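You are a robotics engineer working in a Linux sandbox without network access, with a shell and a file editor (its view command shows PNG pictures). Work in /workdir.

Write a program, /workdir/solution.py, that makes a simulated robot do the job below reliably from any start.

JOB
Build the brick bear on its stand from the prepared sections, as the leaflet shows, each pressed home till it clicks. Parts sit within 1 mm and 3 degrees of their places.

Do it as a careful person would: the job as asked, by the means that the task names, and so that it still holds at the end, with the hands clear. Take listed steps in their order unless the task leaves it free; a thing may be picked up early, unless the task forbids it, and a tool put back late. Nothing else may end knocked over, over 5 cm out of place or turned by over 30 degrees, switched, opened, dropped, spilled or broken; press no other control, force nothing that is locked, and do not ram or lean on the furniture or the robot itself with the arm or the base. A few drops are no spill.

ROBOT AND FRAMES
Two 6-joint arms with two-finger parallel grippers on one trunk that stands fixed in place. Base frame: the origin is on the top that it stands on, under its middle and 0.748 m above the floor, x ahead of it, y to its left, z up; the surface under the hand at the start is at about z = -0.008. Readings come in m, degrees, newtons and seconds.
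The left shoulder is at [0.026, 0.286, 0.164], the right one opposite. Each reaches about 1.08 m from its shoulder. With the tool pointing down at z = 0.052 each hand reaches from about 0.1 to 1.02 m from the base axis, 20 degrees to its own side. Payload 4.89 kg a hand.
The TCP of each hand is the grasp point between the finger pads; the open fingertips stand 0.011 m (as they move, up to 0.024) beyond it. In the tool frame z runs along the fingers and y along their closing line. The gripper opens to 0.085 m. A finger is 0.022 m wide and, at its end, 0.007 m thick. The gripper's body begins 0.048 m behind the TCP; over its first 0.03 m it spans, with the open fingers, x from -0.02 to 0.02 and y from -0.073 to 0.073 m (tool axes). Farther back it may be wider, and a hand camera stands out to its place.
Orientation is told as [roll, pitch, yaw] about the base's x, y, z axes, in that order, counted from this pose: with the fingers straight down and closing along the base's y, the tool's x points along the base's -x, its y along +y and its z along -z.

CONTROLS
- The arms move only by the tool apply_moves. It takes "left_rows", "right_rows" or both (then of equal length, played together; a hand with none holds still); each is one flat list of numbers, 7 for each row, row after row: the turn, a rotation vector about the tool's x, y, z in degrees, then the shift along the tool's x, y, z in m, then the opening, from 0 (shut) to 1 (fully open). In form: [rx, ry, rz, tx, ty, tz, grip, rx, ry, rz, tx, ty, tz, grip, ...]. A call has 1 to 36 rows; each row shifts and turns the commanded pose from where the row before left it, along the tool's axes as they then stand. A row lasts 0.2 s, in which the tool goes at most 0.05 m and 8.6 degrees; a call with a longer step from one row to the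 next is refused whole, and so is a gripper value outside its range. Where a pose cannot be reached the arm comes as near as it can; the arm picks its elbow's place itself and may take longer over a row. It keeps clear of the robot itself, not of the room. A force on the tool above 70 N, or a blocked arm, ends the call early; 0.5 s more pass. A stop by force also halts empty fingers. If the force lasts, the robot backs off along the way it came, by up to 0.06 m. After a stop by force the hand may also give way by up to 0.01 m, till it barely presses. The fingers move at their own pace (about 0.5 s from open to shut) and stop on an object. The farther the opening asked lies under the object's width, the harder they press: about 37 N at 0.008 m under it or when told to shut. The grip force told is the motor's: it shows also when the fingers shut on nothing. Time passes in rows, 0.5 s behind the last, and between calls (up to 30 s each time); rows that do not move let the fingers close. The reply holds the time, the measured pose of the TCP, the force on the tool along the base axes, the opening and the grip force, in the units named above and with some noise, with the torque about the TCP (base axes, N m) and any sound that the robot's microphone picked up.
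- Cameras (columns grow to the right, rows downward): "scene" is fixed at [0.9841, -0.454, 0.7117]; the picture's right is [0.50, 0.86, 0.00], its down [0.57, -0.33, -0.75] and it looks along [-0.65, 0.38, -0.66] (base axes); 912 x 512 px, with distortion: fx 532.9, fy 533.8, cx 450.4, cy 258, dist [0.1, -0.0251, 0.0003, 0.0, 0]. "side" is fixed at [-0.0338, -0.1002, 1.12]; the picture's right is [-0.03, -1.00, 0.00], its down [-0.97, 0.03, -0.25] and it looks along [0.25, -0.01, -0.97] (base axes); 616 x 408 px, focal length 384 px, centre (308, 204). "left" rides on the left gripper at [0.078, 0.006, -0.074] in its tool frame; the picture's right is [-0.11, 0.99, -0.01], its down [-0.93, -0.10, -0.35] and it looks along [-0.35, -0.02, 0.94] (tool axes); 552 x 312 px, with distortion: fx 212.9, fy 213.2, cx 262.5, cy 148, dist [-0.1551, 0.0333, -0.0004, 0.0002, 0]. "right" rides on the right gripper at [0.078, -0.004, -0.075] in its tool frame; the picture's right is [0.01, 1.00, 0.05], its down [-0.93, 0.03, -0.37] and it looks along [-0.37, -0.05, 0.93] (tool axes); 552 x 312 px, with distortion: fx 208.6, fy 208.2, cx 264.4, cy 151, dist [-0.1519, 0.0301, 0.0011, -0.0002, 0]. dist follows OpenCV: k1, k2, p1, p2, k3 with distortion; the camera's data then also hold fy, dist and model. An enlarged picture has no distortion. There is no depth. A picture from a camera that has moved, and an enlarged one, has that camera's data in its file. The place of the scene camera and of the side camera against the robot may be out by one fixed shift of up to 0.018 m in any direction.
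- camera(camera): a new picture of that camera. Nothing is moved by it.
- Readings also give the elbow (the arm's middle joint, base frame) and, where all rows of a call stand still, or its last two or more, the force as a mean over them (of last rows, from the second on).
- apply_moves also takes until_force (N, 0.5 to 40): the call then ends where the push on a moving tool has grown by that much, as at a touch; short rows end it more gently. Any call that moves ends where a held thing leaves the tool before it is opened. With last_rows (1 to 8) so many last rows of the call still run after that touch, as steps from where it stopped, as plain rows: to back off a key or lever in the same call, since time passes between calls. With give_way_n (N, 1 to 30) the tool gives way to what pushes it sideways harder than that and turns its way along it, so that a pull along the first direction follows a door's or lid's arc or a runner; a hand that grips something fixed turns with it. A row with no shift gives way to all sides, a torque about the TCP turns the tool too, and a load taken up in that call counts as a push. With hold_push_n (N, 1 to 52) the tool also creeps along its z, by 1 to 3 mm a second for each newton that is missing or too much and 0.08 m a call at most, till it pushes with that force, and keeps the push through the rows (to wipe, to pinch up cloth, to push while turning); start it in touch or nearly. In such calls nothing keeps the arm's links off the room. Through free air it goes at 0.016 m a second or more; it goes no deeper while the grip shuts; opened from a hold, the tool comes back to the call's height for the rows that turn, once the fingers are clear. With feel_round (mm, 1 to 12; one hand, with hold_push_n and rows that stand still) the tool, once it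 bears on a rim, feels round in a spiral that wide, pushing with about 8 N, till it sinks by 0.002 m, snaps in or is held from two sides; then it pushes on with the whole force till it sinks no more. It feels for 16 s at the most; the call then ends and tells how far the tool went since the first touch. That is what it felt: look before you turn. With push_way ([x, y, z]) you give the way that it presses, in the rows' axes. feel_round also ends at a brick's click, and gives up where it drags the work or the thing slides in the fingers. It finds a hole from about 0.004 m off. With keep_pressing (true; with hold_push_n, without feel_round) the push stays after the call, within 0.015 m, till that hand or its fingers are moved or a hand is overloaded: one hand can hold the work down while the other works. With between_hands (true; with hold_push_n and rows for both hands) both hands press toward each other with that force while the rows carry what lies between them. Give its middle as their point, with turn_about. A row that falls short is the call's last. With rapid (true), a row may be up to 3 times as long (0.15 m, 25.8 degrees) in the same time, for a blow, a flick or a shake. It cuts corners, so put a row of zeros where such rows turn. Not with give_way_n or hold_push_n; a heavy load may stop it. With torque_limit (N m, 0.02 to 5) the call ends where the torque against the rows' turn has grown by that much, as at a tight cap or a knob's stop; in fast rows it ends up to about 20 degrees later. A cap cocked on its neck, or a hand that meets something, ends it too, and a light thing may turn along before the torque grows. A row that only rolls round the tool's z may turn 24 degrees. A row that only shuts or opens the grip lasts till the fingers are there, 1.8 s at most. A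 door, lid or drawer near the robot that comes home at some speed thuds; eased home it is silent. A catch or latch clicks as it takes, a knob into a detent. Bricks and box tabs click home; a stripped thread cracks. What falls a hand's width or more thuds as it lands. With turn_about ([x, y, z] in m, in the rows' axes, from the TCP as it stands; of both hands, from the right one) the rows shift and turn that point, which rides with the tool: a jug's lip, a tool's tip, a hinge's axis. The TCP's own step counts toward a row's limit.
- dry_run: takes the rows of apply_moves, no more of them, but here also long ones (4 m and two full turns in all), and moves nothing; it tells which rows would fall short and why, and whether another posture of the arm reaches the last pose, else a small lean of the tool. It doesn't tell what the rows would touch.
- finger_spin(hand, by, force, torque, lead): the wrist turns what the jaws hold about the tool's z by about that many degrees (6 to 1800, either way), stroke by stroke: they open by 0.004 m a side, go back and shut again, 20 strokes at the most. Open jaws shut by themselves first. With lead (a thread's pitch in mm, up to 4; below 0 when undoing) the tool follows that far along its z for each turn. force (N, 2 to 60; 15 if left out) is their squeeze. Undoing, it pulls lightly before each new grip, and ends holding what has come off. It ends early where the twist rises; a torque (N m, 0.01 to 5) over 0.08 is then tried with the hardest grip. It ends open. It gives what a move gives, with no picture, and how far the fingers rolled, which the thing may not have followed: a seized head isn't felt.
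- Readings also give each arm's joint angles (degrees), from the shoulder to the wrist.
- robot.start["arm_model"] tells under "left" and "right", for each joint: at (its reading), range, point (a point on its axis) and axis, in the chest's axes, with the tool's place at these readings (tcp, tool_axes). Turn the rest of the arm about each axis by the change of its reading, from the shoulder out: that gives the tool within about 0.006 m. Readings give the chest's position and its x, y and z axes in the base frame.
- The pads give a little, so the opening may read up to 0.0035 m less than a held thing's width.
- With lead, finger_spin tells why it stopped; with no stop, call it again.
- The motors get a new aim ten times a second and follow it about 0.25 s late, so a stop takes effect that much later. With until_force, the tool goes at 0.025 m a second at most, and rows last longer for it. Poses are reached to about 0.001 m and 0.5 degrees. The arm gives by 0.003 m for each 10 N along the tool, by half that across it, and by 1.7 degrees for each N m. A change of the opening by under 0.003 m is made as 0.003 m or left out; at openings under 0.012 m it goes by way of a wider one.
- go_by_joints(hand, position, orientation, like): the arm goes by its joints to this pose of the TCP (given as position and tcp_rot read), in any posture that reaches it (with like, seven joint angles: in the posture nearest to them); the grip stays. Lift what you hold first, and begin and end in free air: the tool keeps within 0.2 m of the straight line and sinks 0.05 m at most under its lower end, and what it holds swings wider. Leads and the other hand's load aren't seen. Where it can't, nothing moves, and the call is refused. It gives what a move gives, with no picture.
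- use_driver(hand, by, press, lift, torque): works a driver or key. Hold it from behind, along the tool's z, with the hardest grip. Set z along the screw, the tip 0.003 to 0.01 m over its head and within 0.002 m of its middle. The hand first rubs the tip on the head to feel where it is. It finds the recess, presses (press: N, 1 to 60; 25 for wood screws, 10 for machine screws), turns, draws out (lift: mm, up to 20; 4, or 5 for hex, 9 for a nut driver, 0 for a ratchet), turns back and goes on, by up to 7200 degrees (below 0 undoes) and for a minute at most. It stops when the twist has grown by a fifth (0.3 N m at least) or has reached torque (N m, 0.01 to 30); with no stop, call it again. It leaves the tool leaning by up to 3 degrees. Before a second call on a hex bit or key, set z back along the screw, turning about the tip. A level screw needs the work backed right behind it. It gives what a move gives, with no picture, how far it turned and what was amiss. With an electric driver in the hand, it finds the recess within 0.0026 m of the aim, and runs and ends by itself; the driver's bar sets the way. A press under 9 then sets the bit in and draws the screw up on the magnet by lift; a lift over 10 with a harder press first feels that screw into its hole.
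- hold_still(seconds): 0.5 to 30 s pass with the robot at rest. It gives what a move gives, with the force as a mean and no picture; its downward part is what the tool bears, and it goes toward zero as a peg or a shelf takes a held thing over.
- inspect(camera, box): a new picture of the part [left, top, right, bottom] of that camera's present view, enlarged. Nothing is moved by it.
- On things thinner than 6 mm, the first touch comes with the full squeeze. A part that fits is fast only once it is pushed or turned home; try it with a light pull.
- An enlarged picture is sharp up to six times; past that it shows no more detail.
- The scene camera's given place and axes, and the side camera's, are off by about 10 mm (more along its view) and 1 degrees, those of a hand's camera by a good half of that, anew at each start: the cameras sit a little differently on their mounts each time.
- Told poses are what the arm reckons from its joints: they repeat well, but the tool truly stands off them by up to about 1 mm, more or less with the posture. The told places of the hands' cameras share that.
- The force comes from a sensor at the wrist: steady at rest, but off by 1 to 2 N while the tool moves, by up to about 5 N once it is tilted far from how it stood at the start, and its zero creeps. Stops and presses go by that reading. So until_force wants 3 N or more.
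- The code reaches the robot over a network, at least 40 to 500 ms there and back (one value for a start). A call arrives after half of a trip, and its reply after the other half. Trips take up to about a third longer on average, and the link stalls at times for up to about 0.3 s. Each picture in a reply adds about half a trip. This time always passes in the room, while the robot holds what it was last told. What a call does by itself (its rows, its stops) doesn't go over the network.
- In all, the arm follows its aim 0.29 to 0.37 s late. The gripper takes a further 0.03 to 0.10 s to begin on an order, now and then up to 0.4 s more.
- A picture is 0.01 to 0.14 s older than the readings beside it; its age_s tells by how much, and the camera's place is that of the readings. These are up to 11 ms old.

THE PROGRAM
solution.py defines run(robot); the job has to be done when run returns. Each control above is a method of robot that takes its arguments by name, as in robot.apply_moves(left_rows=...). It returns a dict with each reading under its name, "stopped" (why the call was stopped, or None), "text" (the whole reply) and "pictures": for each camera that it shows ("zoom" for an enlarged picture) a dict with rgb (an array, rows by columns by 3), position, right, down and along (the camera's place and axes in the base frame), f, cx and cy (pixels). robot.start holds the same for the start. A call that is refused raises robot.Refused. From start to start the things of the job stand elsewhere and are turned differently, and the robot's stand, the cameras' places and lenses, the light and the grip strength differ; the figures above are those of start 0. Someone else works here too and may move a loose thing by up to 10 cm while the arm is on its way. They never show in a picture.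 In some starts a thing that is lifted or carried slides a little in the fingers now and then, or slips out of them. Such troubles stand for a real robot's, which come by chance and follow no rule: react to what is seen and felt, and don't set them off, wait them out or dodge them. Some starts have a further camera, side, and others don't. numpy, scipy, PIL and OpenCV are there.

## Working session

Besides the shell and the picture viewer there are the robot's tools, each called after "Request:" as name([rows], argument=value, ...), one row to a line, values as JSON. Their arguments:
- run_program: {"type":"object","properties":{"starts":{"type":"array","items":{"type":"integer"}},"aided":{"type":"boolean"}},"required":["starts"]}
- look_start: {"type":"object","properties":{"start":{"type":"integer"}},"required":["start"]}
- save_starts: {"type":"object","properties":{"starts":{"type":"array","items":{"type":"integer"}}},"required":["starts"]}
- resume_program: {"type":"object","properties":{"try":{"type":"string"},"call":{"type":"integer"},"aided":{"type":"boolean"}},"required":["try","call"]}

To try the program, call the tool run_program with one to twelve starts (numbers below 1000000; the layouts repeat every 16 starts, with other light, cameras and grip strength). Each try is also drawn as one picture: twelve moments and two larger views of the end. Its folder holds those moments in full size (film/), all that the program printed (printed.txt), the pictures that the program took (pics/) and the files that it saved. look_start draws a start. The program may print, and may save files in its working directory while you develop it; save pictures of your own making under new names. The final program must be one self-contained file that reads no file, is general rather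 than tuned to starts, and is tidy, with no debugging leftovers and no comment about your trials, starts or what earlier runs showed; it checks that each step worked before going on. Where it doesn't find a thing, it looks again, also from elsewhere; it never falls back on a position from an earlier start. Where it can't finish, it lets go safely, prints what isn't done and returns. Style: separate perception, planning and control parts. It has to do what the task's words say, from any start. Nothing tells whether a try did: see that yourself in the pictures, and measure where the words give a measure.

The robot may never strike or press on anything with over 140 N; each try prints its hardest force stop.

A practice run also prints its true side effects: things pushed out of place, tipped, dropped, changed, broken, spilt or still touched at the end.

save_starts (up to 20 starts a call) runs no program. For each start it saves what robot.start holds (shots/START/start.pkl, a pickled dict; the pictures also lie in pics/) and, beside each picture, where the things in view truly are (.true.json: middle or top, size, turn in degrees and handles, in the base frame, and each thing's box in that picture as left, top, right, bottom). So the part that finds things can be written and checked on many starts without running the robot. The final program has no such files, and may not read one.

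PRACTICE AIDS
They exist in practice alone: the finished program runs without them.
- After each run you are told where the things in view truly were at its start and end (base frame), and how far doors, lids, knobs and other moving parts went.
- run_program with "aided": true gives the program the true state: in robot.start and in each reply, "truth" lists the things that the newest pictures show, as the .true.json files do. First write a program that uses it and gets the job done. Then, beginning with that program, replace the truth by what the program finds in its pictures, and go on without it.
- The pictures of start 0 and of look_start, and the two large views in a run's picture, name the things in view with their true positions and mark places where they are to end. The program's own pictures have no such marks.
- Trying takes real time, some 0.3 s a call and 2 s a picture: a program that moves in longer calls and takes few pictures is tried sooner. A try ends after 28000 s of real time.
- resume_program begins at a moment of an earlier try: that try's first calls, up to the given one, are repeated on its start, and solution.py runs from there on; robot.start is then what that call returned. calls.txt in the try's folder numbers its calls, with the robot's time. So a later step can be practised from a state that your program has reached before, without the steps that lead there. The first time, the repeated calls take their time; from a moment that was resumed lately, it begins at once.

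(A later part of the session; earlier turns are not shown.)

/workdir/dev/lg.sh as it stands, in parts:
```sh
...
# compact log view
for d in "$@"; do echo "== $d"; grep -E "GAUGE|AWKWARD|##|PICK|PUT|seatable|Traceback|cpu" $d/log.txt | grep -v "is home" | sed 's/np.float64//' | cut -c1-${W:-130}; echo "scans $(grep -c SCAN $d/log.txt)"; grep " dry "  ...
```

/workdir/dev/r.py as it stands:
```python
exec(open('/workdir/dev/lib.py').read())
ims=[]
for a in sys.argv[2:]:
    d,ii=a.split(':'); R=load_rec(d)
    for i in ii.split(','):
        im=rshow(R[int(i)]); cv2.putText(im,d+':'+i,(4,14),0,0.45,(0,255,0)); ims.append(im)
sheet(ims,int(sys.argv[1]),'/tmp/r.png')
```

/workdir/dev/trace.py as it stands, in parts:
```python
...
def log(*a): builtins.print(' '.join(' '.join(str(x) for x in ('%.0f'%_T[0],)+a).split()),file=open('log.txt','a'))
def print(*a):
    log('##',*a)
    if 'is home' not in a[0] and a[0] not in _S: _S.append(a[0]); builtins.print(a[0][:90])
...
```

View /tmp/r.png

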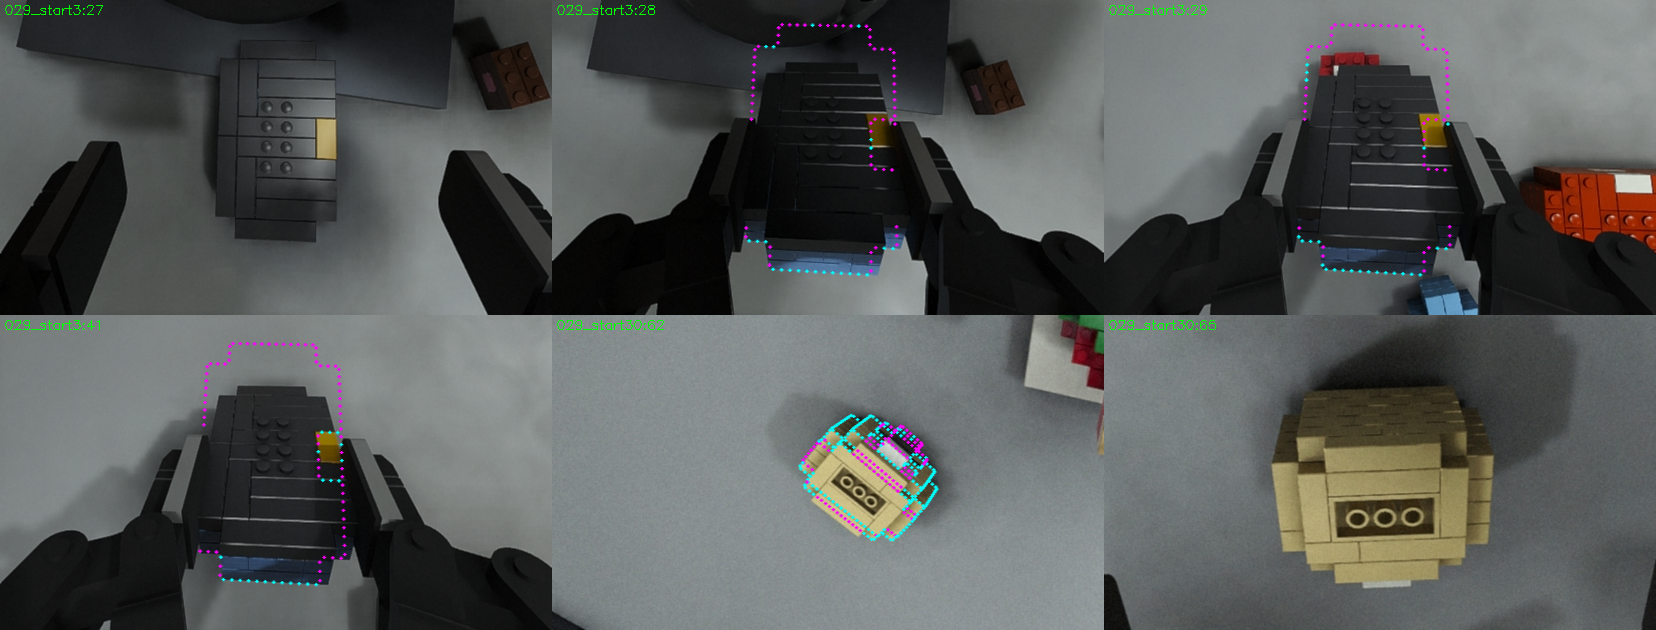

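```bash
cd /workdir
f(){ grep -v "^[0-9]* \(hover\|push\|find\|press\|dry\)" runs/029_start$1/log.txt | grep -B$3 -A$4 "## .*\($2\)" | cut -c1-125; }; f 28 "fell short\|otherwise" 3 2; f 26 "not where" 4 0; f 71 "not where" 4 0; f 18 otherwise 2 0; for s in 28 31; do echo; awk '/STEP hat/{c++} c==1' runs/029_start$s/log.txt | sed -E 's/\] \[[^]]*\] \[/] [/' | cut -c1-90 | head -$((s==28?48:36)); done
```

```text
166 part arm ([128.1, 53.8, -0.4], -137.5, 0.0)
166 part hip piece ([412.1, 22.3, -0.4], -44.7, 0.1)
166 PICK right leg ([220.5, 353.7, -0.4], 24.6, 0.0) roll 49 lean 18 176
192 ## Setback: the right arm fell short.
193 park right
212 part leg ([220.5, 353.7, -0.4], 24.6, 0.0) AWKWARD
--
332 park right
343 PICK left boot ([194.8, -247.6, -0.3], -131.7, 0.0) roll -64 lean 0 2
358 id 31 [184.0, -248.0, -0.0] 1 False ('boot', ([197.3, -248.1, -0.3], -41.5, 0.0), '0.79 3.07')
358 ## Setback: the boot lies otherwise than was planned for.
360 STEP second boot
360 PICK left boot ([197.3, -248.1, -0.3], -41.5, 0.0) roll 26 lean 0 2
202 PICK left boot ([410.5, 33.5, -5.1], 174.5, 0.0) roll 27 lean 0 2
208 id 29 [418.0, 41.0, -5.0] 1 False None
212 SCAN ('left', ([411.2, 42.1, 278.8], 174.6, 179.9))
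212 id 30 [475.0, -27.0, -5.0] 10 False ('boot', ([466.9, -25.0, -5.4], 176.1, 0.0), '0.50 2.78')
212 ## Setback: the boot is not where it was.
952 STEP head
956 id 61 [451.0, -27.0, -4.0] 1 False None
959 SCAN ('left', ([440.8, -35.5, 279.7], -140.7, 179.8))
959 id 62 [488.0, 62.0, -4.0] 4 False ('head', ([483.0, 49.8, -4.4], 129.0, 0.0), '0.78 3.04')
959 ## Setback: the head is not where it was.
141 PICK right boot ([301.2, -376.5, -0.2], 30.2, 0.0) roll -36 lean 0 179
162 id 22 [309.0, -389.0, -0.0] 1 False ('boot', ([298.7, -374.0, -0.5], 29.5, 0.0), '0.77 2.84')
162 ## Setback: the boot lies otherwise than was planned for.

1270 STEP hat
1270 park left
1281 PICK right hat ([125.3, 251.1, -0.4], 30.2, 0.0) roll -43 lean 0 2
1297 id 70 [131.0, 254.0, -0.0] 1 False ('hat', ([123.4, 249.4, -0.4], 30.0, 0.0), '0.76 2
1312 inhand 71 [ 0.02 0.39 0.01 -0.01 -0.04 -0. ]
1312 bear [-0.16 -0.47 -0.1 -0.01 -0.01 -0.33] 0.72
1316 inhand 72 [ 0.06 0.04 0.03 -0. -0.04 -0. ]
1318 hover [ 0.19 0.49 26.53] [-0.01 -0.22 -0.1 ]
1321 hover [ 0.04 0.22 22.53] [ 0.84 0.63 -0.12]
1322 hover [ 0.04 0.22 22.53] [ 0.88 0.61 -0.11]
1324 push [ 0.04 0.22 21.93] [ 0.02 -0.13 0.21]
1325 push [ 0.07 0.41 20.83] [ 0.07 -0.44 -0.05]
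1327 push [ 0.07 0.41 19.53] [-0.19 -0.59 -0.08]
1328 push [ 0.15 -0.31 19.23] [-0.33 -0.55 0.5 ]
1330 push [ 0.15 -0.31 19.23] [-0.89 -0.43 2.61]
1332 find_studs [-0.58 0.73 18.13] [ 1.5 -0.98 -0.12]
1333 push [-0.7 0.65 17.03] [ 0.27 -0.88 -0.15]
1334 push [-0.7 0.65 16.23] [-0.25 -0.76 0.19]
1336 push [-0.48 0.71 15.03] [-0.4 -0.14 -0.06]
1338 push [-0.48 0.71 12.83] [-0.52 -0.37 0.15]
1339 push [-0.58 0.73 10.83] [-0.91 -0.65 0.38]
1341 push [-0.97 -0.32 9.03] [ 1.76 -0.26 0.67]
1342 push [-0.79 -0.45 7.03] [-0.36 -0.55 0.4 ]
1344 push [-0.9 -0.53 5.03] [-0.62 -0.19 0.22]
1345 push [-0.79 -0.45 2.83] [-0.62 -0.6 0.02]
1347 push [-0.95 -0.22 1.83] [-0.78 -0.51 -0.26]
1348 push [-1.05 -0.2 1.83] [ 1.84 -0.28 1.92]
1350 push [-0.97 -0.32 1.83] [-1.21 0.31 4.78]
1352 push [-0.97 -0.32 1.83] [-1.36 0.35 4.86]
1353 push [-1.07 -0.3 1.83] [0.83 1.07 9.42]
1355 push [-0.89 -0.43 1.73] [-2.84 2.17 14.8 ]
1356 press [-0.89 -0.43 1.83] [-1.68 0.71 5.18]
1358 find_studs [-0.51 -1.21 1.73] [-1.26 1.36 4.82]
1359 find_studs [-0.24 0.37 1.73] [-3.25 -1.72 4.6 ]
1361 find_studs [-1.01 -0.01 1.83] [2.96 0.02 4.69]
1362 find_studs [-0.26 -0.95 1.93] [-2.09 0.82 5.08]
1364 find_studs [-0.17 0.76 1.73] [-0.31 -2.19 4.72]
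1366 find_studs [-0.64 -0.17 1.83] [1.29 0.45 5.06]
1367 find_studs [-0.14 -0.26 1.83] [-2.62 0.36 5.16]
1369 find_studs [-0.76 0.86 1.63] [ 1.2 -1.15 4.84]
1370 find_studs [-0.58 -1. 1.73] [-0.57 1.55 5.19]
1372 find_studs [-0.11 0.55 1.73] [-2.78 -1.96 4.91]
1373 find_studs [-0.98 0.19 1.83] [ 3.07 -0.51 4.75]
1375 find_studs [ 0.24 -0.94 2.03] [-4.45 0.96 5.56]
1376 find_studs [-0.17 0.76 1.73] [-1.25 -2.52 4.88]
1378 find_studs [-0.61 -1.19 1.63] [0.54 0.66 4.71]
1379 find_studs [ 0.15 -0.31 1.93] [-4.37 -1.72 4.9 ]
1381 find_studs [-0.85 0.37 1.93] [ 1.93 -2.16 4.09]

1501 STEP hat
1501 PICK left hat ([443.9, -216.4, -0.6], 70.6, 0.0) roll -61 lean 0 2
1512 id 74 [442.0, -222.0, -1.0] 1 False ('hat', ([443.6, -215.6, -0.9], 71.1, 0.0), '0.71
1530 inhand 75 [ 0.53 0.04 0.04 -0. 0.06 0. ]
1530 bear [ 0.18 -0.61 -0.41 0.02 0.02 -0.11] 0.69
1535 inhand 76 [ 0.12 0.03 0.04 -0. 0.03 0. ]
1538 hover [-0.44 -0.16 26.54] [ 0.59 -0.53 0.4 ]
1541 hover [-0.34 -0.16 22.84] [-0.68 0.16 0.75]
1542 hover [-0.34 -0.16 22.84] [-0.7 0.15 0.76]
1544 push [-0.25 0.94 22.04] [ 0.29 -0.24 -0.45]
1546 push [-0.34 -0.16 20.84] [ 0.12 -0.32 -0.99]
1548 push [-0.34 -0.06 19.74] [ 0.24 -0.68 -0.59]
1550 push [ 0.36 -0.46 18.74] [-2.17 0.07 -0.42]
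1551 push [ 0.26 -0.26 17.74] [-0.15 -1.26 -0.58]
1553 push [ 0.16 -0.16 16.74] [-0.29 -0.82 -0.48]
1555 push [ 0.16 -0.16 15.64] [-0.18 -1. -0.38]
1556 push [-0.13 -1.16 13.54] [ 0.23 -0.14 -0.48]
1558 push [-0.13 -1.06 11.34] [ 0.43 -0.57 0.13]
1560 push [-0.13 -1.16 9.24] [ 0.01 -0.79 0.01]
1562 push [-0.13 -1.26 7.24] [ 0.53 -0.06 -0.36]
1564 push [ 0.07 -1.06 5.54] [ 0.45 -0.09 -0.31]
1565 push [-0.03 -0.96 3.34] [ 0.17 -0.27 -0.16]
1567 push [-0.03 -0.96 2.34] [ 0.26 -0.43 -0.27]
1569 push [-0.03 -0.96 2.44] [ 0.26 -0.45 -0.26]
1570 push [-0.13 -0.96 2.14] [ 0.45 -0.34 1.99]
1572 push [-0.13 -0.96 2.14] [ 0.89 -0.09 4.24]
1574 push [-0.03 -1.06 2.14] [-1.3 0.75 7.95]
1576 press [-0.03 -1.06 2.14] [0.78 0.01 4.51]
1578 find_studs [-0.04 0.34 1.94] [ 0.27 -2.45 3.95]
1579 find_studs [-0.23 -0.96 2.04] [1.48 1.02 4.27]
1581 find_studs [ 0.77 -0.75 2.24] [-3.55 0.11 3.7 ]
1583 find_studs [-0.14 0.04 2.14] [ 1.65 -1.29 3.76]
1584 find_studs [ 0.17 -1.16 2.14] [-0.21 0.99 4.26]
1586 find_studs [ 0.56 -0.16 2.04] [-3.12 -2.42 3.34]
1588 find_studs [-0.24 -0.06 2.24] [ 2.24 -0.56 4.57]
1590 find_studs [ 0.46 -0.36 1.94] [-2.66 -0.04 3.75]
```

```bash
cd /workdir && cat > dev/stat.py <<'E'
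import sys,re,numpy as np
np.set_printoptions(precision=2,suppress=True,linewidth=200)
S={}
for d in sys.argv[1:]:
    name=None
    for l in open(d+'/log.txt'):
        w=l.split()
        if w[1:2]==['STEP']: name=' '.join(w[2:]).replace('first ','1').replace('second ','2'); n=0; last=None; click=False; t=False; fmax=0
        elif name and w[1:2]==['TAMP']: t=True
        elif name and len(w)>1 and w[1] in('push','find_studs','press') and not t:
            last=np.array([float(x) for x in re.findall(r'-?\d+\.\d*',l)]); n+=w[1]=='find_studs'
        elif name and 'click' in l and not t: click=True
        elif w[1:2]==['INSERTED']:
            S.setdefault(name,[]).append([d[-2:],w[2]=='True',click,n,last,None]); n=0
        elif w[1:2]==['TAMPED'] and name in S: S[name][-1][5]=w[2]=='True'
for k,v in S.items():
    g=np.array([x[4][:2] for x in v if x[5]])
    print('%-6s'%k[:6],'mean',g.mean(axis=0),'sd',g.std(axis=0),' '.join('%d%s'%(x[3],'F' if not x[1] else 'T' if not x[5] else '' if x[2] else 's') for x in v))
E
python3 dev/stat.py runs/028_* runs/029_*; for d in runs/029_start{28,31,17,18}; do awk '/STEP hat/{c++} c>=1' $d/log.txt | grep -B2 "INSERTED\|click" | grep -v "^--" | cut -c1-90 | grep -v "push"; echo; done
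```

```text
1boot  mean [ 0.17 -0.01] sd [0.37 0.57] 6 0 6 5 1 1 3 1 3 1s 1 0 0 1 0 3 1 5 13
2boot  mean [-0.01 -0.06] sd [0.34 0.42] 0 0 2 6 1 3 1 1 1 1 3 3 0 0 0 1 0 1 0
1leg   mean [ 0.05 -0.07] sd [0.58 0.47] 5 1 1 1 0 11 6 2 1 2 1 1 0 1 2 1 0 0 3
2leg   mean [ 0.22 -0.02] sd [0.38 0.49] 0 2 8 4s 1 4 1 1 1 4 13 0 3 1 3 3 0 0 0
hip pi mean [ 0.06 -0.05] sd [0.33 0.41] 0 1 7 0 3 1 1 1 4 3 1 6 1 1 2 1s 3 4
chest  mean [0.05 0.19] sd [0.26 0.44] 2 1 2s 1 4 1 1 1 1s 6 2s 4 2 1 2 2 1s 1
scarf  mean [-0.04 -0.08] sd [0.38 0.3 ] 1 1 10T 4 1 3 0 3 1 2 6 1 1 0 2 1 1 1s 2
1arm   mean [-0.02 -0.2 ] sd [0.3  0.59] 1 3 8 6 8 1 1 1 1 3 4 7 2s 5 6 2 1 2
2arm   mean [0.26 0.02] sd [0.37 0.41] 7 1 1 4s 3 3 1 1 1 6 1 1 3s 3 4 3 7 2
head   mean [-0.1  0.1] sd [0.33 0.33] 1 0s 1 1 1 2 1 4 1 1 2 1 1 2 2 1 1
1ear   mean [0.16 0.09] sd [0.47 0.63] 0 6 2 1 1 0 0 3 3s 1 1 1 3 24F 2 2 1 0
2ear   mean [0.17 0.02] sd [0.46 0.49] 24F 24F 7 0 1 3 2 1 0 2 1 0 0 2 1 0 1 1 8
hat    mean [-0.02  0.03] sd [0.3  0.79] 6 1 4 17 18 4 5 13 24F 0 8 1 24F 0T 0 5 20 4 24F 24F 0T 5
1390 find_studs [-0.29 -1.66 1.83] [ 0.2 -0.24 0.14] [-0.65 1.67 5.27]
1392 find_studs [ 0.46 -0.26 1.83] [0. 0.06 0.14] [-4.87 -1.6 5.11]
1394 INSERTED False
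1435 press [ 0.41 -0.17 1.85] [ 0.21 -0.14 0.09] [-0.39 0.38 3.39]
1435 INSERTED True
1529 ! right None click [-0.7 -1.07 7.46]
1530 press [ 0.08 -1.2 0.08] [0.31 0.04 0.04] [-0.65 -0.24 3.19]
1530 INSERTED True

1618 find_studs [ 0.56 -0.16 2.14] [-0.02 0.43 -0.2 ] [-3.17 -0.88 3.43]
1621 ! left None pop [0.68 0.33 0.09]
1621 INSERTED False
1758 find_studs [-1.25 -0.29 1.24] [ 0.06 -0.14 0.03] [ 3.59 -1.43 5.43]
1760 find_studs [ 0.26 -1.27 1.54] [0.16 0.26 0.03] [-3.94 0.03 4.79]
1763 INSERTED False
1848 ! left None click [ 0.06 0.65 10.26]
1850 press [-0.91 -0.59 0.17] [ 0.01 -0.02 0.04] [0.55 0.27 5.47]
1850 INSERTED True

1352 ! left None click [-0.32 -0.55 8.51]
1354 press [-0.12 0.95 0.24] [ 0.01 -0.18 0.2 ] [ 0.8 -0.05 3.94]
1354 INSERTED True

1446 ! right None click [ 0.51 -0.9 10.01]
1447 press [-0.14 -0.71 0.4 ] [0.3 0.19 0.04] [-0.17 1.92 3.69]
1447 INSERTED True
```

```bash
cd /workdir && awk '$1>=1590' runs/029_start31/log.txt | sed -E 's/\] \[[^]]*\] \[/] [/' | grep -v "^[0-9]* \(hover\|dry\)" | awk '!($2=="push" && $1<1850)' | cut -c1-100; echo; awk '$1>=1394 && $1<=1470' runs/029_start28/log.txt | sed -E 's/\] \[[^]]*\] \[/] [/' | grep -v "^[0-9]* \(hover\|dry\)" | tail -25 | cut -c1-100
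```

```text
1590 find_studs [ 0.46 -0.36 1.94] [-2.66 -0.04 3.75]
1592 find_studs [0.05 1.14 2.04] [ 0.4 -1.71 4.03]
1593 find_studs [-0.43 -0.66 1.94] [0.92 0.49 4.77]
1595 find_studs [ 0.56 -0.16 2.04] [-3.61 -1.09 3.34]
1597 find_studs [-0.04 0.64 1.84] [ 2.57 -0.23 3.97]
1598 find_studs [-0.13 -1.26 2.24] [0.57 1.56 4.3 ]
1600 find_studs [0.35 0.94 2.14] [-1.24 -1.59 3.42]
1602 find_studs [-0.74 -0.36 2.24] [2.35 0.8 4.45]
1604 find_studs [ 0.27 -0.76 2.24] [-2.21 0.39 3.26]
1606 find_studs [-0.35 0.84 1.84] [ 0.79 -1.87 3.54]
1607 find_studs [-0.43 -0.86 1.94] [2.7 1.8 4. ]
1609 find_studs [0.76 0.15 2.04] [-3.73 -2.25 3.74]
1611 find_studs [-0.44 0.14 1.94] [ 3.71 -0.52 4.49]
1612 find_studs [ 0.27 -0.96 2.04] [-2.7 1.01 3.48]
1614 find_studs [0.26 0.54 1.84] [-0.69 -2.55 3.63]
1616 find_studs [-0.74 -0.56 2.04] [2.54 1.14 4.83]
1618 find_studs [ 0.56 -0.16 2.14] [-3.17 -0.88 3.43]
1621 ! left None pop [0.68 0.33 0.09]
1621 INSERTED False
1624 inhand 77 [-0.05 -0.03 -0.02 -0. 0.04 0. ]
1624 bear [ 0.38 0.51 -0.22 -0.01 0.03 -0.14] 0.60
1628 SCAN ('left', ([315.4, -234.7, 279.7], -92.8, 179.8))
1628 id 78 [320.0, -215.0, -1.0] 2 False ('bear', ([315.4, -235.5, -0.5], 89.6, 0.1), '0.67 2.23')
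1633 inhand 79 [-0.09 -0.02 -0.1 -0. 0.05 0. ]
1633 bear [ 0.59 -0.06 -0.04 -0. 0.03 -0.11] 0.64
1638 inhand 80 [ 0.11 0.03 0. -0. 0.05 0. ]
1656 find_studs [ 0.65 0.33 17.64] [-0.1 -0.91 -0.54]
1684 press [-0.23 -1.88 1.34] [-0.43 -0.12 2.8 ]
1685 find_studs [-0.94 -0.89 1.24] [ 0.82 -1.34 2.51]
1687 find_studs [-0.14 -1.38 1.54] [-2.31 -1.26 2.14]
1689 find_studs [-0.55 0.82 1.34] [-0.25 -2.39 3.07]
1698 press [-0.65 0.22 1.34] [-0.09 -1.35 2.9 ]
1699 find_studs [-0.74 -0.88 1.44] [ 0.29 -0.07 2.53]
1701 find_studs [ 0.16 -0.48 1.34] [-3.72 -1.67 2.12]
1703 find_studs [-0.65 0.22 1.34] [ 1.37 -1.03 2.56]
1704 find_studs [-0.04 -1.28 1.14] [-3.07 1.03 2.18]
1706 find_studs [0.05 0.12 1.24] [-2.22 -2.77 2.28]
1715 press [-0.45 -0.18 1.34] [-0.63 -2.73 2.96]
1717 find_studs [-0.94 -0.39 1.64] [ 1.8 -0.9 2.81]
1718 find_studs [ 0.05 -0.28 1.34] [-3.52 -0.62 1.91]
1722 find_studs [-0.55 0.32 1.34] [ 0.44 -2.41 4.19]
1724 find_studs [-0.94 -0.99 1.24] [0.67 1.85 5.25]
1726 find_studs [ 0.35 -0.27 1.54] [-4.12 -1.34 4. ]
1727 find_studs [-0.95 -0.09 1.44] [ 3.45 -0.76 5.04]
1729 find_studs [-0.34 -1.38 1.14] [-2.96 0.63 3.92]
1731 find_studs [-0.25 0.12 1.44] [-1.58 -3.23 3.95]
1739 press [-0.25 -0.08 1.44] [-0.68 -2.92 4.41]
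1741 find_studs [-0.84 -1.18 1.44] [ 1.02 -0.18 4.86]
1743 find_studs [-0.14 -0.98 1.54] [-3.81 -1.23 3.95]
1744 find_studs [-0.95 0.61 1.34] [ 1.31 -2.33 4.3 ]
1746 find_studs [-0.33 -1.88 1.54] [-0.42 1.06 5.12]
1748 find_studs [0.15 0.22 1.44] [-4.5 -3.05 3.86]
1757 press [-0.05 0.02 1.24] [-0.86 -2.52 5.07]
1758 find_studs [-1.25 -0.29 1.24] [ 3.59 -1.43 5.43]
1760 find_studs [ 0.26 -1.27 1.54] [-3.94 0.03 4.79]
1763 INSERTED False
1763 ## Setback: the hat did not find its studs.
1764 inhand 81 [ 0.02 -0.03 -0.04 -0. 0.05 0. ]
1777 ! left row 17 the force on the tool cha None [0.1 0.2 1.1] [340.4, -1.5, 24.5]
1780 PUT left ([340.4, -0.5, -0.6], 89.9, 0.0)
1780 STEP hat
1780 PICK left hat ([340.4, -0.5, -0.6], 89.9, 0.0) roll 41 lean 0 2
1787 id 82 [347.0, -1.0, -1.0] 1 False ('hat', ([340.5, -0.7, -0.8], 0.0, 0.0), '0.70 1.69')
1802 inhand 83 [-0.21 -0.14 0.03 0.01 -0.02 0.01]
1802 bear [ 0.01 0.66 -0.4 -0. -0. 0.18] 0.67
1808 inhand 84 [-0. -0.01 -0. 0. -0.02 0. ]
1848 ! left None click [ 0.06 0.65 10.26]
1850 press [-0.91 -0.59 0.17] [0.55 0.27 5.47]
1850 INSERTED True
1852 TAMP
1865 push [-0.44 0.07 3. ] [-0.32 0.17 -0.11]
1867 push [-0.34 -0.03 1.9 ] [-0. 0.32 0.79]
1868 push [-0.34 -0.03 0.8 ] [-0.15 0.31 0.26]
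1870 push [-0.54 0.07 0. ] [-0.28 0.05 0.7 ]
1872 push [-0.54 0.17 0. ] [0.03 0.06 3.14]
1874 push [-0.54 0.17 -0.1 ] [0.76 0.5 7.48]
1876 push [-0.54 0.07 -0.1 ] [ 1.33 0.68 11.56]
1877 push [-0.24 0.37 -0.1 ] [-1.74 -0.43 15.58]
1879 push [-0.54 0.17 -0.1 ] [ 1.73 0.99 19.54]
1881 push [-0.24 0.37 -0.2 ] [-0.54 0.18 23.17]
1882 push [-0.44 0.27 -0.2 ] [ 2.99 1.8 27.49]
1884 push [-0.24 0.37 -0.2 ] [ 0.62 1.12 31.2 ]
1886 push [-0.24 0.37 -0.2 ] [ 0.68 1.51 34.63]
1888 push [-0.14 0.57 -0.3 ] [ 0.53 -0.32 37.98]
1889 push [-0.14 0.57 -0.3 ] [ 1.18 -0.03 42.01]
1891 press [-0.44 0.37 0. ] [-0.44 0.65 4.72]
1892 TAMPED False 0
1896 SECTION (np.float64(0.66994037084673), (np.float64(0.0007471754653750522), np.float64(0.3464322
1896 ## The hat is home.
1897 park left
1913 ## The bear is built.
1913 cpu 70.639419428

1424 push [ 0.42 -0.07 7.65] [ 0.18 -0.21 0.37]
1426 push [0.36 0.14 5.65] [ 0.23 -0.28 0.04]
1427 push [0.37 0.24 3.85] [ 0.29 -0.1 0.05]
1429 push [0.14 0.07 2.95] [ 0.73 -0.18 0.23]
1430 push [ 0.42 -0.07 2.75] [-2.23 0.17 2.04]
1432 push [0.44 0.03 1.85] [-0.95 0.64 5.49]
1433 push [ 0.41 -0.17 1.85] [-1.58 1.21 10.54]
1435 press [ 0.41 -0.17 1.85] [-0.39 0.38 3.39]
1435 INSERTED True
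1436 TAMP
1448 push [-0.59 -0.42 3.6 ] [0.13 0.09 0.15]
1449 push [-0.68 -0.3 2.6 ] [-0.13 0.16 0.13]
1451 push [-0.59 -0.42 1.5 ] [-0.23 0.35 0.25]
1452 push [-0.59 -0.42 1.4 ] [-0.61 0.66 2.7 ]
1454 push [-0.51 -0.53 1.4 ] [-1.42 1.16 7.59]
1456 push [-0.59 -0.42 1.4 ] [-1.96 -0.26 12.37]
1457 push [-0.79 -0.38 1.3 ] [ 0.2 0.36 16.9 ]
1459 push [-0.79 -0.38 1.3 ] [ 0.13 0.98 21.85]
1460 push [-0.79 -0.38 1.2 ] [-0.6 1.86 26.74]
1462 push [-1. -0.45 1.2 ] [-2.32 2.65 31.2 ]
1463 push [-1.07 -0.24 1.2 ] [-2.27 0.42 35.64]
1465 push [-1.17 -0.22 1.1 ] [-0.03 0.93 39.9 ]
1466 push [-1.17 -0.22 1.1 ] [ 0.08 1.35 43.2 ]
1468 press [-0.91 -0.47 1.4 ] [-0.18 0.76 3.79]
1469 TAMPED False 0
```

```bash
cd /workdir; grep -l "INSERTED False" runs/02[89]*/log.txt; for d in runs/028_start0 runs/029_start29 runs/029_start26; do grep -B52 -m1 "INSERTED False" $d/log.txt | grep -v "^[0-9]* \(hover\|dry\)" | awk 'NR<=9 || $2!="push"' | cut -c1-100 | sed -E '7,$s/\] \[[^]]*\] \[/] [/' | head -28; grep -A60 "INSERTED False" $d/log.txt | grep -m4 "inhand\|bear\|click" | cut -c1-90; echo; done
```

```text
runs/028_start0/log.txt
runs/029_start21/log.txt
runs/029_start28/log.txt
runs/029_start3/log.txt
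runs/029_start31/log.txt
1364 find_studs [0.57 0.09 1.49] [-0.03 0.09 0.05] [-1.28 0.23 2.82]
1366 find_studs [-0.82 1.2 1.39] [-0.03 -0.11 0.05] [ 0.77 -0.33 2.49]
1367 find_studs [ 0.16 -0.71 1.29] [ 0.07 -0.01 0.05] [-0.74 0.62 2.53]
1369 push [ 0.16 -0.71 1.29] [ 0.07 -0.01 0.05] [-0.72 0.65 2.55]
1370 push [ 0.16 -0.71 1.29] [ 0.07 -0.01 0.05] [-1.03 -0.56 6.98]
1372 push [ 0.26 -0.51 1.29] [ 0.17 -0.01 0.05] [-1.7 -0.62 11.51]
1374 press [ 0.16 -0.71 1.29] [-0.16 0.2 3.07]
1376 find_studs [0.08 1.19 1.49] [-0.59 -1.18 2.56]
1377 find_studs [-0.63 -0.2 1.39] [0.33 1.18 2.08]
1379 find_studs [ 0.67 -0.21 1.39] [-3.53 0.34 2.72]
1387 press [0.37 0.09 1.39] [-1.12 -0.43 4.86]
1389 find_studs [-0.62 1.3 1.59] [ 0.53 -1.66 4.57]
1390 find_studs [-0.54 -0.5 1.49] [-0.6 1.42 4.62]
1392 find_studs [0.67 0.39 1.49] [-4.06 -0.99 5.69]
1400 press [0.37 0.49 1.49] [-1.37 -0.12 5.41]
1402 find_studs [-1.32 0.8 1.49] [ 1.03 -0.32 4.66]
1404 find_studs [ 0.46 -0.61 1.49] [-2.36 0.69 5.1 ]
1405 find_studs [0.08 0.99 1.39] [-0.57 -2.03 5.29]
1407 find_studs [-1.04 -0.5 1.59] [0.67 0.61 4.89]
1409 find_studs [ 0.57 -0.21 1.49] [-3.79 0.18 5.72]
1410 find_studs [-0.82 1.1 1.59] [ 0.92 -1.46 5.24]
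1412 find_studs [-0.44 -1.1 1.29] [-1.68 1.37 4.57]
1420 press [-0.54 -1.2 1.29] [0.11 0.57 5.12]
1422 find_studs [0.38 1.09 1.59] [-3.22 -2.54 5.49]
1432 press [0.27 0.49 1.49] [-0.94 -0.72 5.26]
1433 find_studs [-1.73 0.01 1.49] [1.12 0.01 4.57]
1435 find_studs [ 0.36 -0.61 1.29] [-3.93 -0.36 5.41]
1445 press [ 0.06 -1.11 1.29] [-0.48 0.74 4.93]
1453 inhand 77 [ 0.15 -0. 0. -0. 0. 0. ]
1453 bear [ 0.3 0.19 -0.05 0.03 0. -0.07] 0.79
1459 inhand 78 [-0.04 0. -0.01 -0. 0. 0. ]
1560 inhand 79 [ 0.1 -0. -0. -0. 0.01 0. ]
```

```bash
cd /workdir && awk '$1>=1318 && $1<=1363' runs/028_start0/log.txt | cut -c1-100 | grep -v dry; grep "PICK.*ear\|INSERTED False" runs/028_start0/log.txt runs/029_start{21,3}/log.txt | cut -c6-110; grep -B60 -m1 "INSERTED False" runs/029_start3/log.txt | grep -v "^[0-9]* \(hover\|dry\|push\)" | sed -E 's/\] \[[^]]*\] \[/] [/' | cut -c1-90| tail -30 | head -20;  python3 dev/r.py 3 028_start0:76,78,82
```

```text
1318 TAMPED True 1
1318 ## The first ear is home.
1318 STEP second ear
1318 PICK left ear ([292.6, -240.1, -8.0], 51.7, 0.0) roll -69 w 0.016
1323 id 74 [289.0, -244.0, -8.0] 1 False ('ear', ([285.4, -238.6, -8.1], 51.5, 0.0), '0.90 2.98')
1336 inhand 75 [-0.25 -0. -0.07 -0. -0.01 0. ]
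1336 bear [ 0.33 -0.9 0.09 0.03 -0. 0.34] 0.81
1341 inhand 76 [-0.08 -0. -0.02 -0. -0. 0. ]
1343 hover [-0.03 0.19 8.19] [-0.03 -0.01 0.05] [ 1.39 0.08 -0.17]
1346 hover [-0.03 -0.21 2.79] [-0.03 -0.01 0.05] [0.04 0.04 0.11]
1348 hover [-0.03 -0.21 2.79] [-0.03 -0.01 0.05] [ 0.04 -0.01 0.19]
1349 push [-0.03 -0.21 2.79] [-0.03 -0.01 0.05] [ 0.01 -0.05 0.02]
1351 push [-0.13 0.1 1.69] [-0.03 -0.11 0.05] [ 0.02 -0.09 1.42]
1352 push [-0.13 0.1 1.69] [-0.03 -0.11 0.05] [-0.21 -0.16 2.89]
1354 push [0.07 0.09 1.59] [-0.03 -0.11 0.05] [-0.83 -0.53 7.36]
1356 push [0.17 0.59 1.49] [-0.03 -0.21 0.15] [ 1.12 -1.32 11.44]
1358 press [ 0.17 -0.01 1.49] [ 0.07 -0.11 0.05] [0.74 0.5 5.03]
1359 find_studs [ 0.87 -0.41 1.49] [0.07 0.09 0.05] [-1. 0.51 2.85]
1361 find_studs [-0.02 1.39 1.59] [-0.03 -0.11 0.05] [ 0.37 -0.5 2.32]
1362 find_studs [-1.03 0. 1.39] [ 0.07 -0.11 0.05] [0.58 0.91 2.34]
028_start0/log.txt:1246 PICK left ear ([245.4, 49.6, -8.0], 119.6, 0.0) roll -16 w 0.016
028_start0/log.txt:1318 PICK left ear ([292.6, -240.1, -8.0], 51.7, 0.0) roll -69 w 0.016
028_start0/log.txt:1451 INSERTED False
028_start0/log.txt:1559 INSERTED False
028_start0/log.txt:1575 PICK left ear ([340.6, 60.0, -8.0], -89.9, 0.0) roll -55 w 0.016
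028_start0/log.txt:1617 PICK left ear ([340.6, 59.5, -8.0], -90.0, 0.0) roll -55 w 0.016
029_start21/log.txt:1044 PICK right ear ([399.8, -166.2, -6.8], 14.7, 0.0) roll -4 lean 0 2
029_start21/log.txt:1124 PICK right ear ([212.9, 246.9, -6.8], 138.7, 0.0) roll 73 lean 0 2
029_start21/log.txt:1355 INSERTED False
029_start3/log.txt:1348 PICK left ear ([331.5, -113.3, -8.8], 111.7, 0.0) roll -18 lean 0 2
029_start3/log.txt:1427 INSERTED False
029_start3/log.txt:1488 PICK left ear ([144.6, -301.3, -8.8], 24.4, 0.0) roll -83 lean 0 166
029_start3/log.txt:1519 PICK left ear ([340.4, 0.4, -8.8], -90.1, 0.0) roll -49 lean 0 1
029_start3/log.txt:1540 PICK left ear ([347.2, -21.4, -8.9], 84.7, 0.0) roll -53 lean 0 1
1355 id 102 [333.0, -119.0, -9.0] 1 False ('ear', ([329.0, -113.1, -9.0], 110.9, 0.0), '0.
1368 inhand 103 [-0.32 -0.06 -0.07 -0. -0. 0. ]
1368 bear [ 0.03 2.23 -0.39 -0. 0. 0.09] 0.85
1372 inhand 104 [-0.15 -0.03 -0.03 -0. -0. 0. ]
1386 press [-0.23 -0.45 2.11] [ 0.1 -0.4 2.57]
1387 find_studs [1.13 1.01 2.21] [-1.03 -1.15 2.4 ]
1389 find_studs [-0.8 -0.66 2.11] [ 0.65 -0.01 2.77]
1390 find_studs [ 0.68 -1. 2.21] [-1.15 -0.16 2.62]
1392 find_studs [-0.57 1.42 2.11] [ 0.28 -1.48 2.16]
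1394 find_studs [-0.19 -1.26 2.31] [-0.06 0.7 2.87]
1395 find_studs [1.27 0.22 2.11] [-0.95 -1.04 2.65]
1397 find_studs [-0.78 0.36 2.11] [ 0.85 -0.54 1.94]
1400 find_studs [ 0.11 -1.2 1.91] [-1.53 0.28 4.83]
1402 find_studs [0.25 0.85 2.11] [-0.1 -2.58 4.58]
1403 find_studs [-0.68 -0.23 2.01] [ 2.03 -0.14 4.74]
1405 find_studs [ 0.43 -0.74 2.11] [-1.81 0.14 4.61]
1406 find_studs [-0.84 0.66 1.91] [ 1.56 -1.6 4.49]
1408 find_studs [-0.6 -1.23 2.21] [-0.6 0.46 4.74]
1410 find_studs [0.37 0.16 2.01] [-2.04 -1.71 5.09]
1411 find_studs [-1.16 0.19 2.11] [ 1.64 -0.32 5.15]
```

View /tmp/r.png

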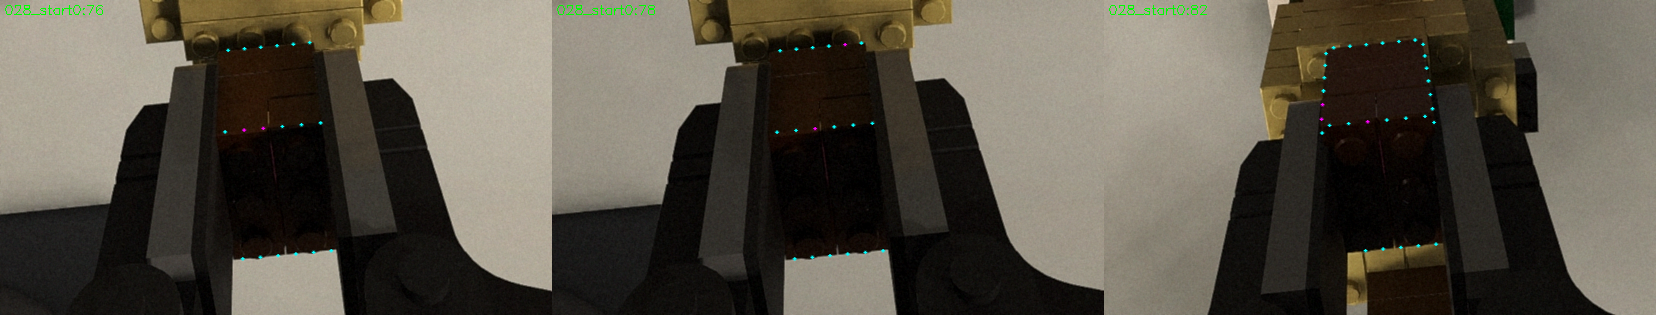

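```bash
cd /workdir && cat > dev/stat2.py <<'E'
import sys,re,numpy as np
np.set_printoptions(precision=1,suppress=True,linewidth=200)
S={}
for d in sys.argv[1:]:
    name=None
    for l in open(d+'/log.txt'):
        w=l.split()
        if w[1:2]==['STEP']: name=w[-1] if w[-1]!='piece' else w[2]; lev=None
        elif name and len(w)>1 and w[1] in('push','find_studs','press'):
            last=np.array([float(x) for x in re.findall(r'-?\d+\.\d*',l)])
            if lev is None and last[8]>2 and last[2]<5: lev=last[2]
        elif w[1:2]==['INSERTED']: ins=last[2]
        elif w[1:3]==['TAMPED','True']: S.setdefault(name,[]).append((lev,ins,last[2]))
for k,v in S.items():
    v=np.array(v,float); print('%-6s'%k,len(v),'level',np.nanpercentile(v[:,0],[0,50,100]),'sunk',np.percentile(v[:,1],[0,50,100]),'tamp',np.percentile(v[:,2],[0,10,50,90,100]))
E
python3 dev/stat2.py runs/028_* runs/029_*; grep -c pop runs/02[89]*/log.txt | grep -v ":0"
```

```text
boot   38 level [0.5 1.2 1.9] sunk [-1.1 -0.4  0.3] tamp [1.2 1.4 1.6 1.8 1.9]
leg    38 level [0.9 1.9 2.4] sunk [-0.8  0.1  0.7] tamp [1.3 1.3 1.6 1.8 2.2]
hip    18 level [0.6 1.4 1.9] sunk [-1.8 -0.6 -0. ] tamp [1.4 1.5 1.7 1.8 1.9]
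chest  18 level [0.8 1.4 1.9] sunk [-1.7 -0.5  0.1] tamp [1.4 1.5 1.6 1.8 1.9]
scarf  18 level [0.9 1.6 1.9] sunk [-1.1 -0.2  0.2] tamp [1.3 1.4 1.6 1.8 2. ]
arm    36 level [0.5 2.1 2.6] sunk [-0.9  0.4  1. ] tamp [-0.4 -0.3  0.   0.2  0.2]
head   17 level [1.2 1.7 1.9] sunk [-1.1 -0.1  0.4] tamp [1.3 1.5 1.6 1.9 1.9]
ear    34 level [1.1 1.8 2.7] sunk [-0.5  0.1  0.7] tamp [-0.5 -0.3 -0.1  0.1  0.2]
hat    16 level [1.6 1.9 2.4] sunk [-0.1  0.2  0.5] tamp [-0.4 -0.2 -0.   0.2  0.2]
runs/028_start13/log.txt:1
runs/028_start7/log.txt:1
runs/029_start3/log.txt:1
runs/029_start31/log.txt:1
```

```bash
cd /workdir && for d in 028_start13 028_start7 029_start3; do grep -B5 -A14 pop runs/$d/log.txt | grep -v "hover\|dry" | sed -E 's/\] \[[^]]*\] \[/] [/' | cut -c1-80 | head -9; grep "STEP\|pop\|click\|TAMPED" runs/$d/log.txt | grep -B2 -A2 pop | cut -c1-40 | tr '\n' ';'; echo; echo; done
```

```text
714 find_studs [0.19 0.23 1.4 ] [ 2.57 -2.29 7.26]
716 find_studs [-0.15 -0.19 1.3 ] [2.27 1.61 6.75]
718 find_studs [ 1.37 -0.35 1.3 ] [-0.87 -1.22 5.68]
719 find_studs [-0.21 -0.07 1.3 ] [ 3.22 -0.86 7.28]
721 find_studs [ 0.31 -0.75 1.3 ] [0.38 2.34 5.81]
723 ! right None pop [2.39 3.55 1.91]
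723 find_studs [ 0.36 -0.24 1.2 ] [-2.95 -3.49 3.75]
724 push [-0.05 -0.22 0.9 ] [ 1.07 -0.12 6.41]
726 push [ 0.04 -0.25 0.9 ] [-0.02 0.03 9.28]
663 TAMPED True 1;663 STEP hip piece;723 ! right None pop [2.39 3.55 1.91];729 ! right None click [-1.35 -1.06 16.4;731 ! right None click [-2.66 1.6 21.9 ];

824 push [ 1.07 -0.33 2.1 ] [-0.32 -0.92 7.36]
826 push [ 1.14 -0.22 2.1 ] [-0.91 -1.96 12.23]
827 press [ 1.07 -0.33 2.1 ] [ 0.1 -0.2 2.8]
829 find_studs [-0.44 -0.45 1.9 ] [ 1.87 -1.58 2.29]
830 find_studs [-0.23 -0.51 1.8 ] [-1.86 0.17 2.77]
832 ! left None pop [-3.16 2.81 4.42]
832 find_studs [-0.1 0.34 1.8 ] [-1.61 -3.18 3.79]
833 push [-0.18 0.22 1.8 ] [ 0.12 -0.49 2.81]
835 push [-0.18 0.22 1.7 ] [-0.44 -1.28 7.13]
786 TAMPED True 1;786 STEP second arm;832 ! left None pop [-3.16 2.81 4.42];836 ! left None click [-2.18 1.95 10.35];838 ! left None click [-1.76 1.79 14.83];

1725 find_studs [0.14 1.31 1.89] [ 1. -1.04 3.01]
1727 find_studs [-0.06 -0.97 1.79] [2.66 2.09 3.41]
1728 find_studs [0.72 0.29 1.99] [-2.32 -0.72 3.16]
1730 find_studs [-0.17 0.74 2.09] [ 3.63 -1.55 3.78]
1731 find_studs [ 0.27 -1.72 1.69] [-0.79 0.36 2.71]
1733 ! left None pop, pop [1.3 1.34 3.66]
1733 find_studs [0.47 1.16 1.89] [-0.9 -2. 3.29]
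1734 ! left None click [-2.97 0.25 3.87]
1734 find_studs [-0.39 -0.31 1.79] [ 3.11 -0.17 3.5 ]
1606 STEP hat;1642 STEP hat;1733 ! left None pop, pop [1.3 1.34 3.66;1734 ! left None click [-2.97 0.25 3.87];1736 ! left None click [ 2.9 -1.64 3.19];
```

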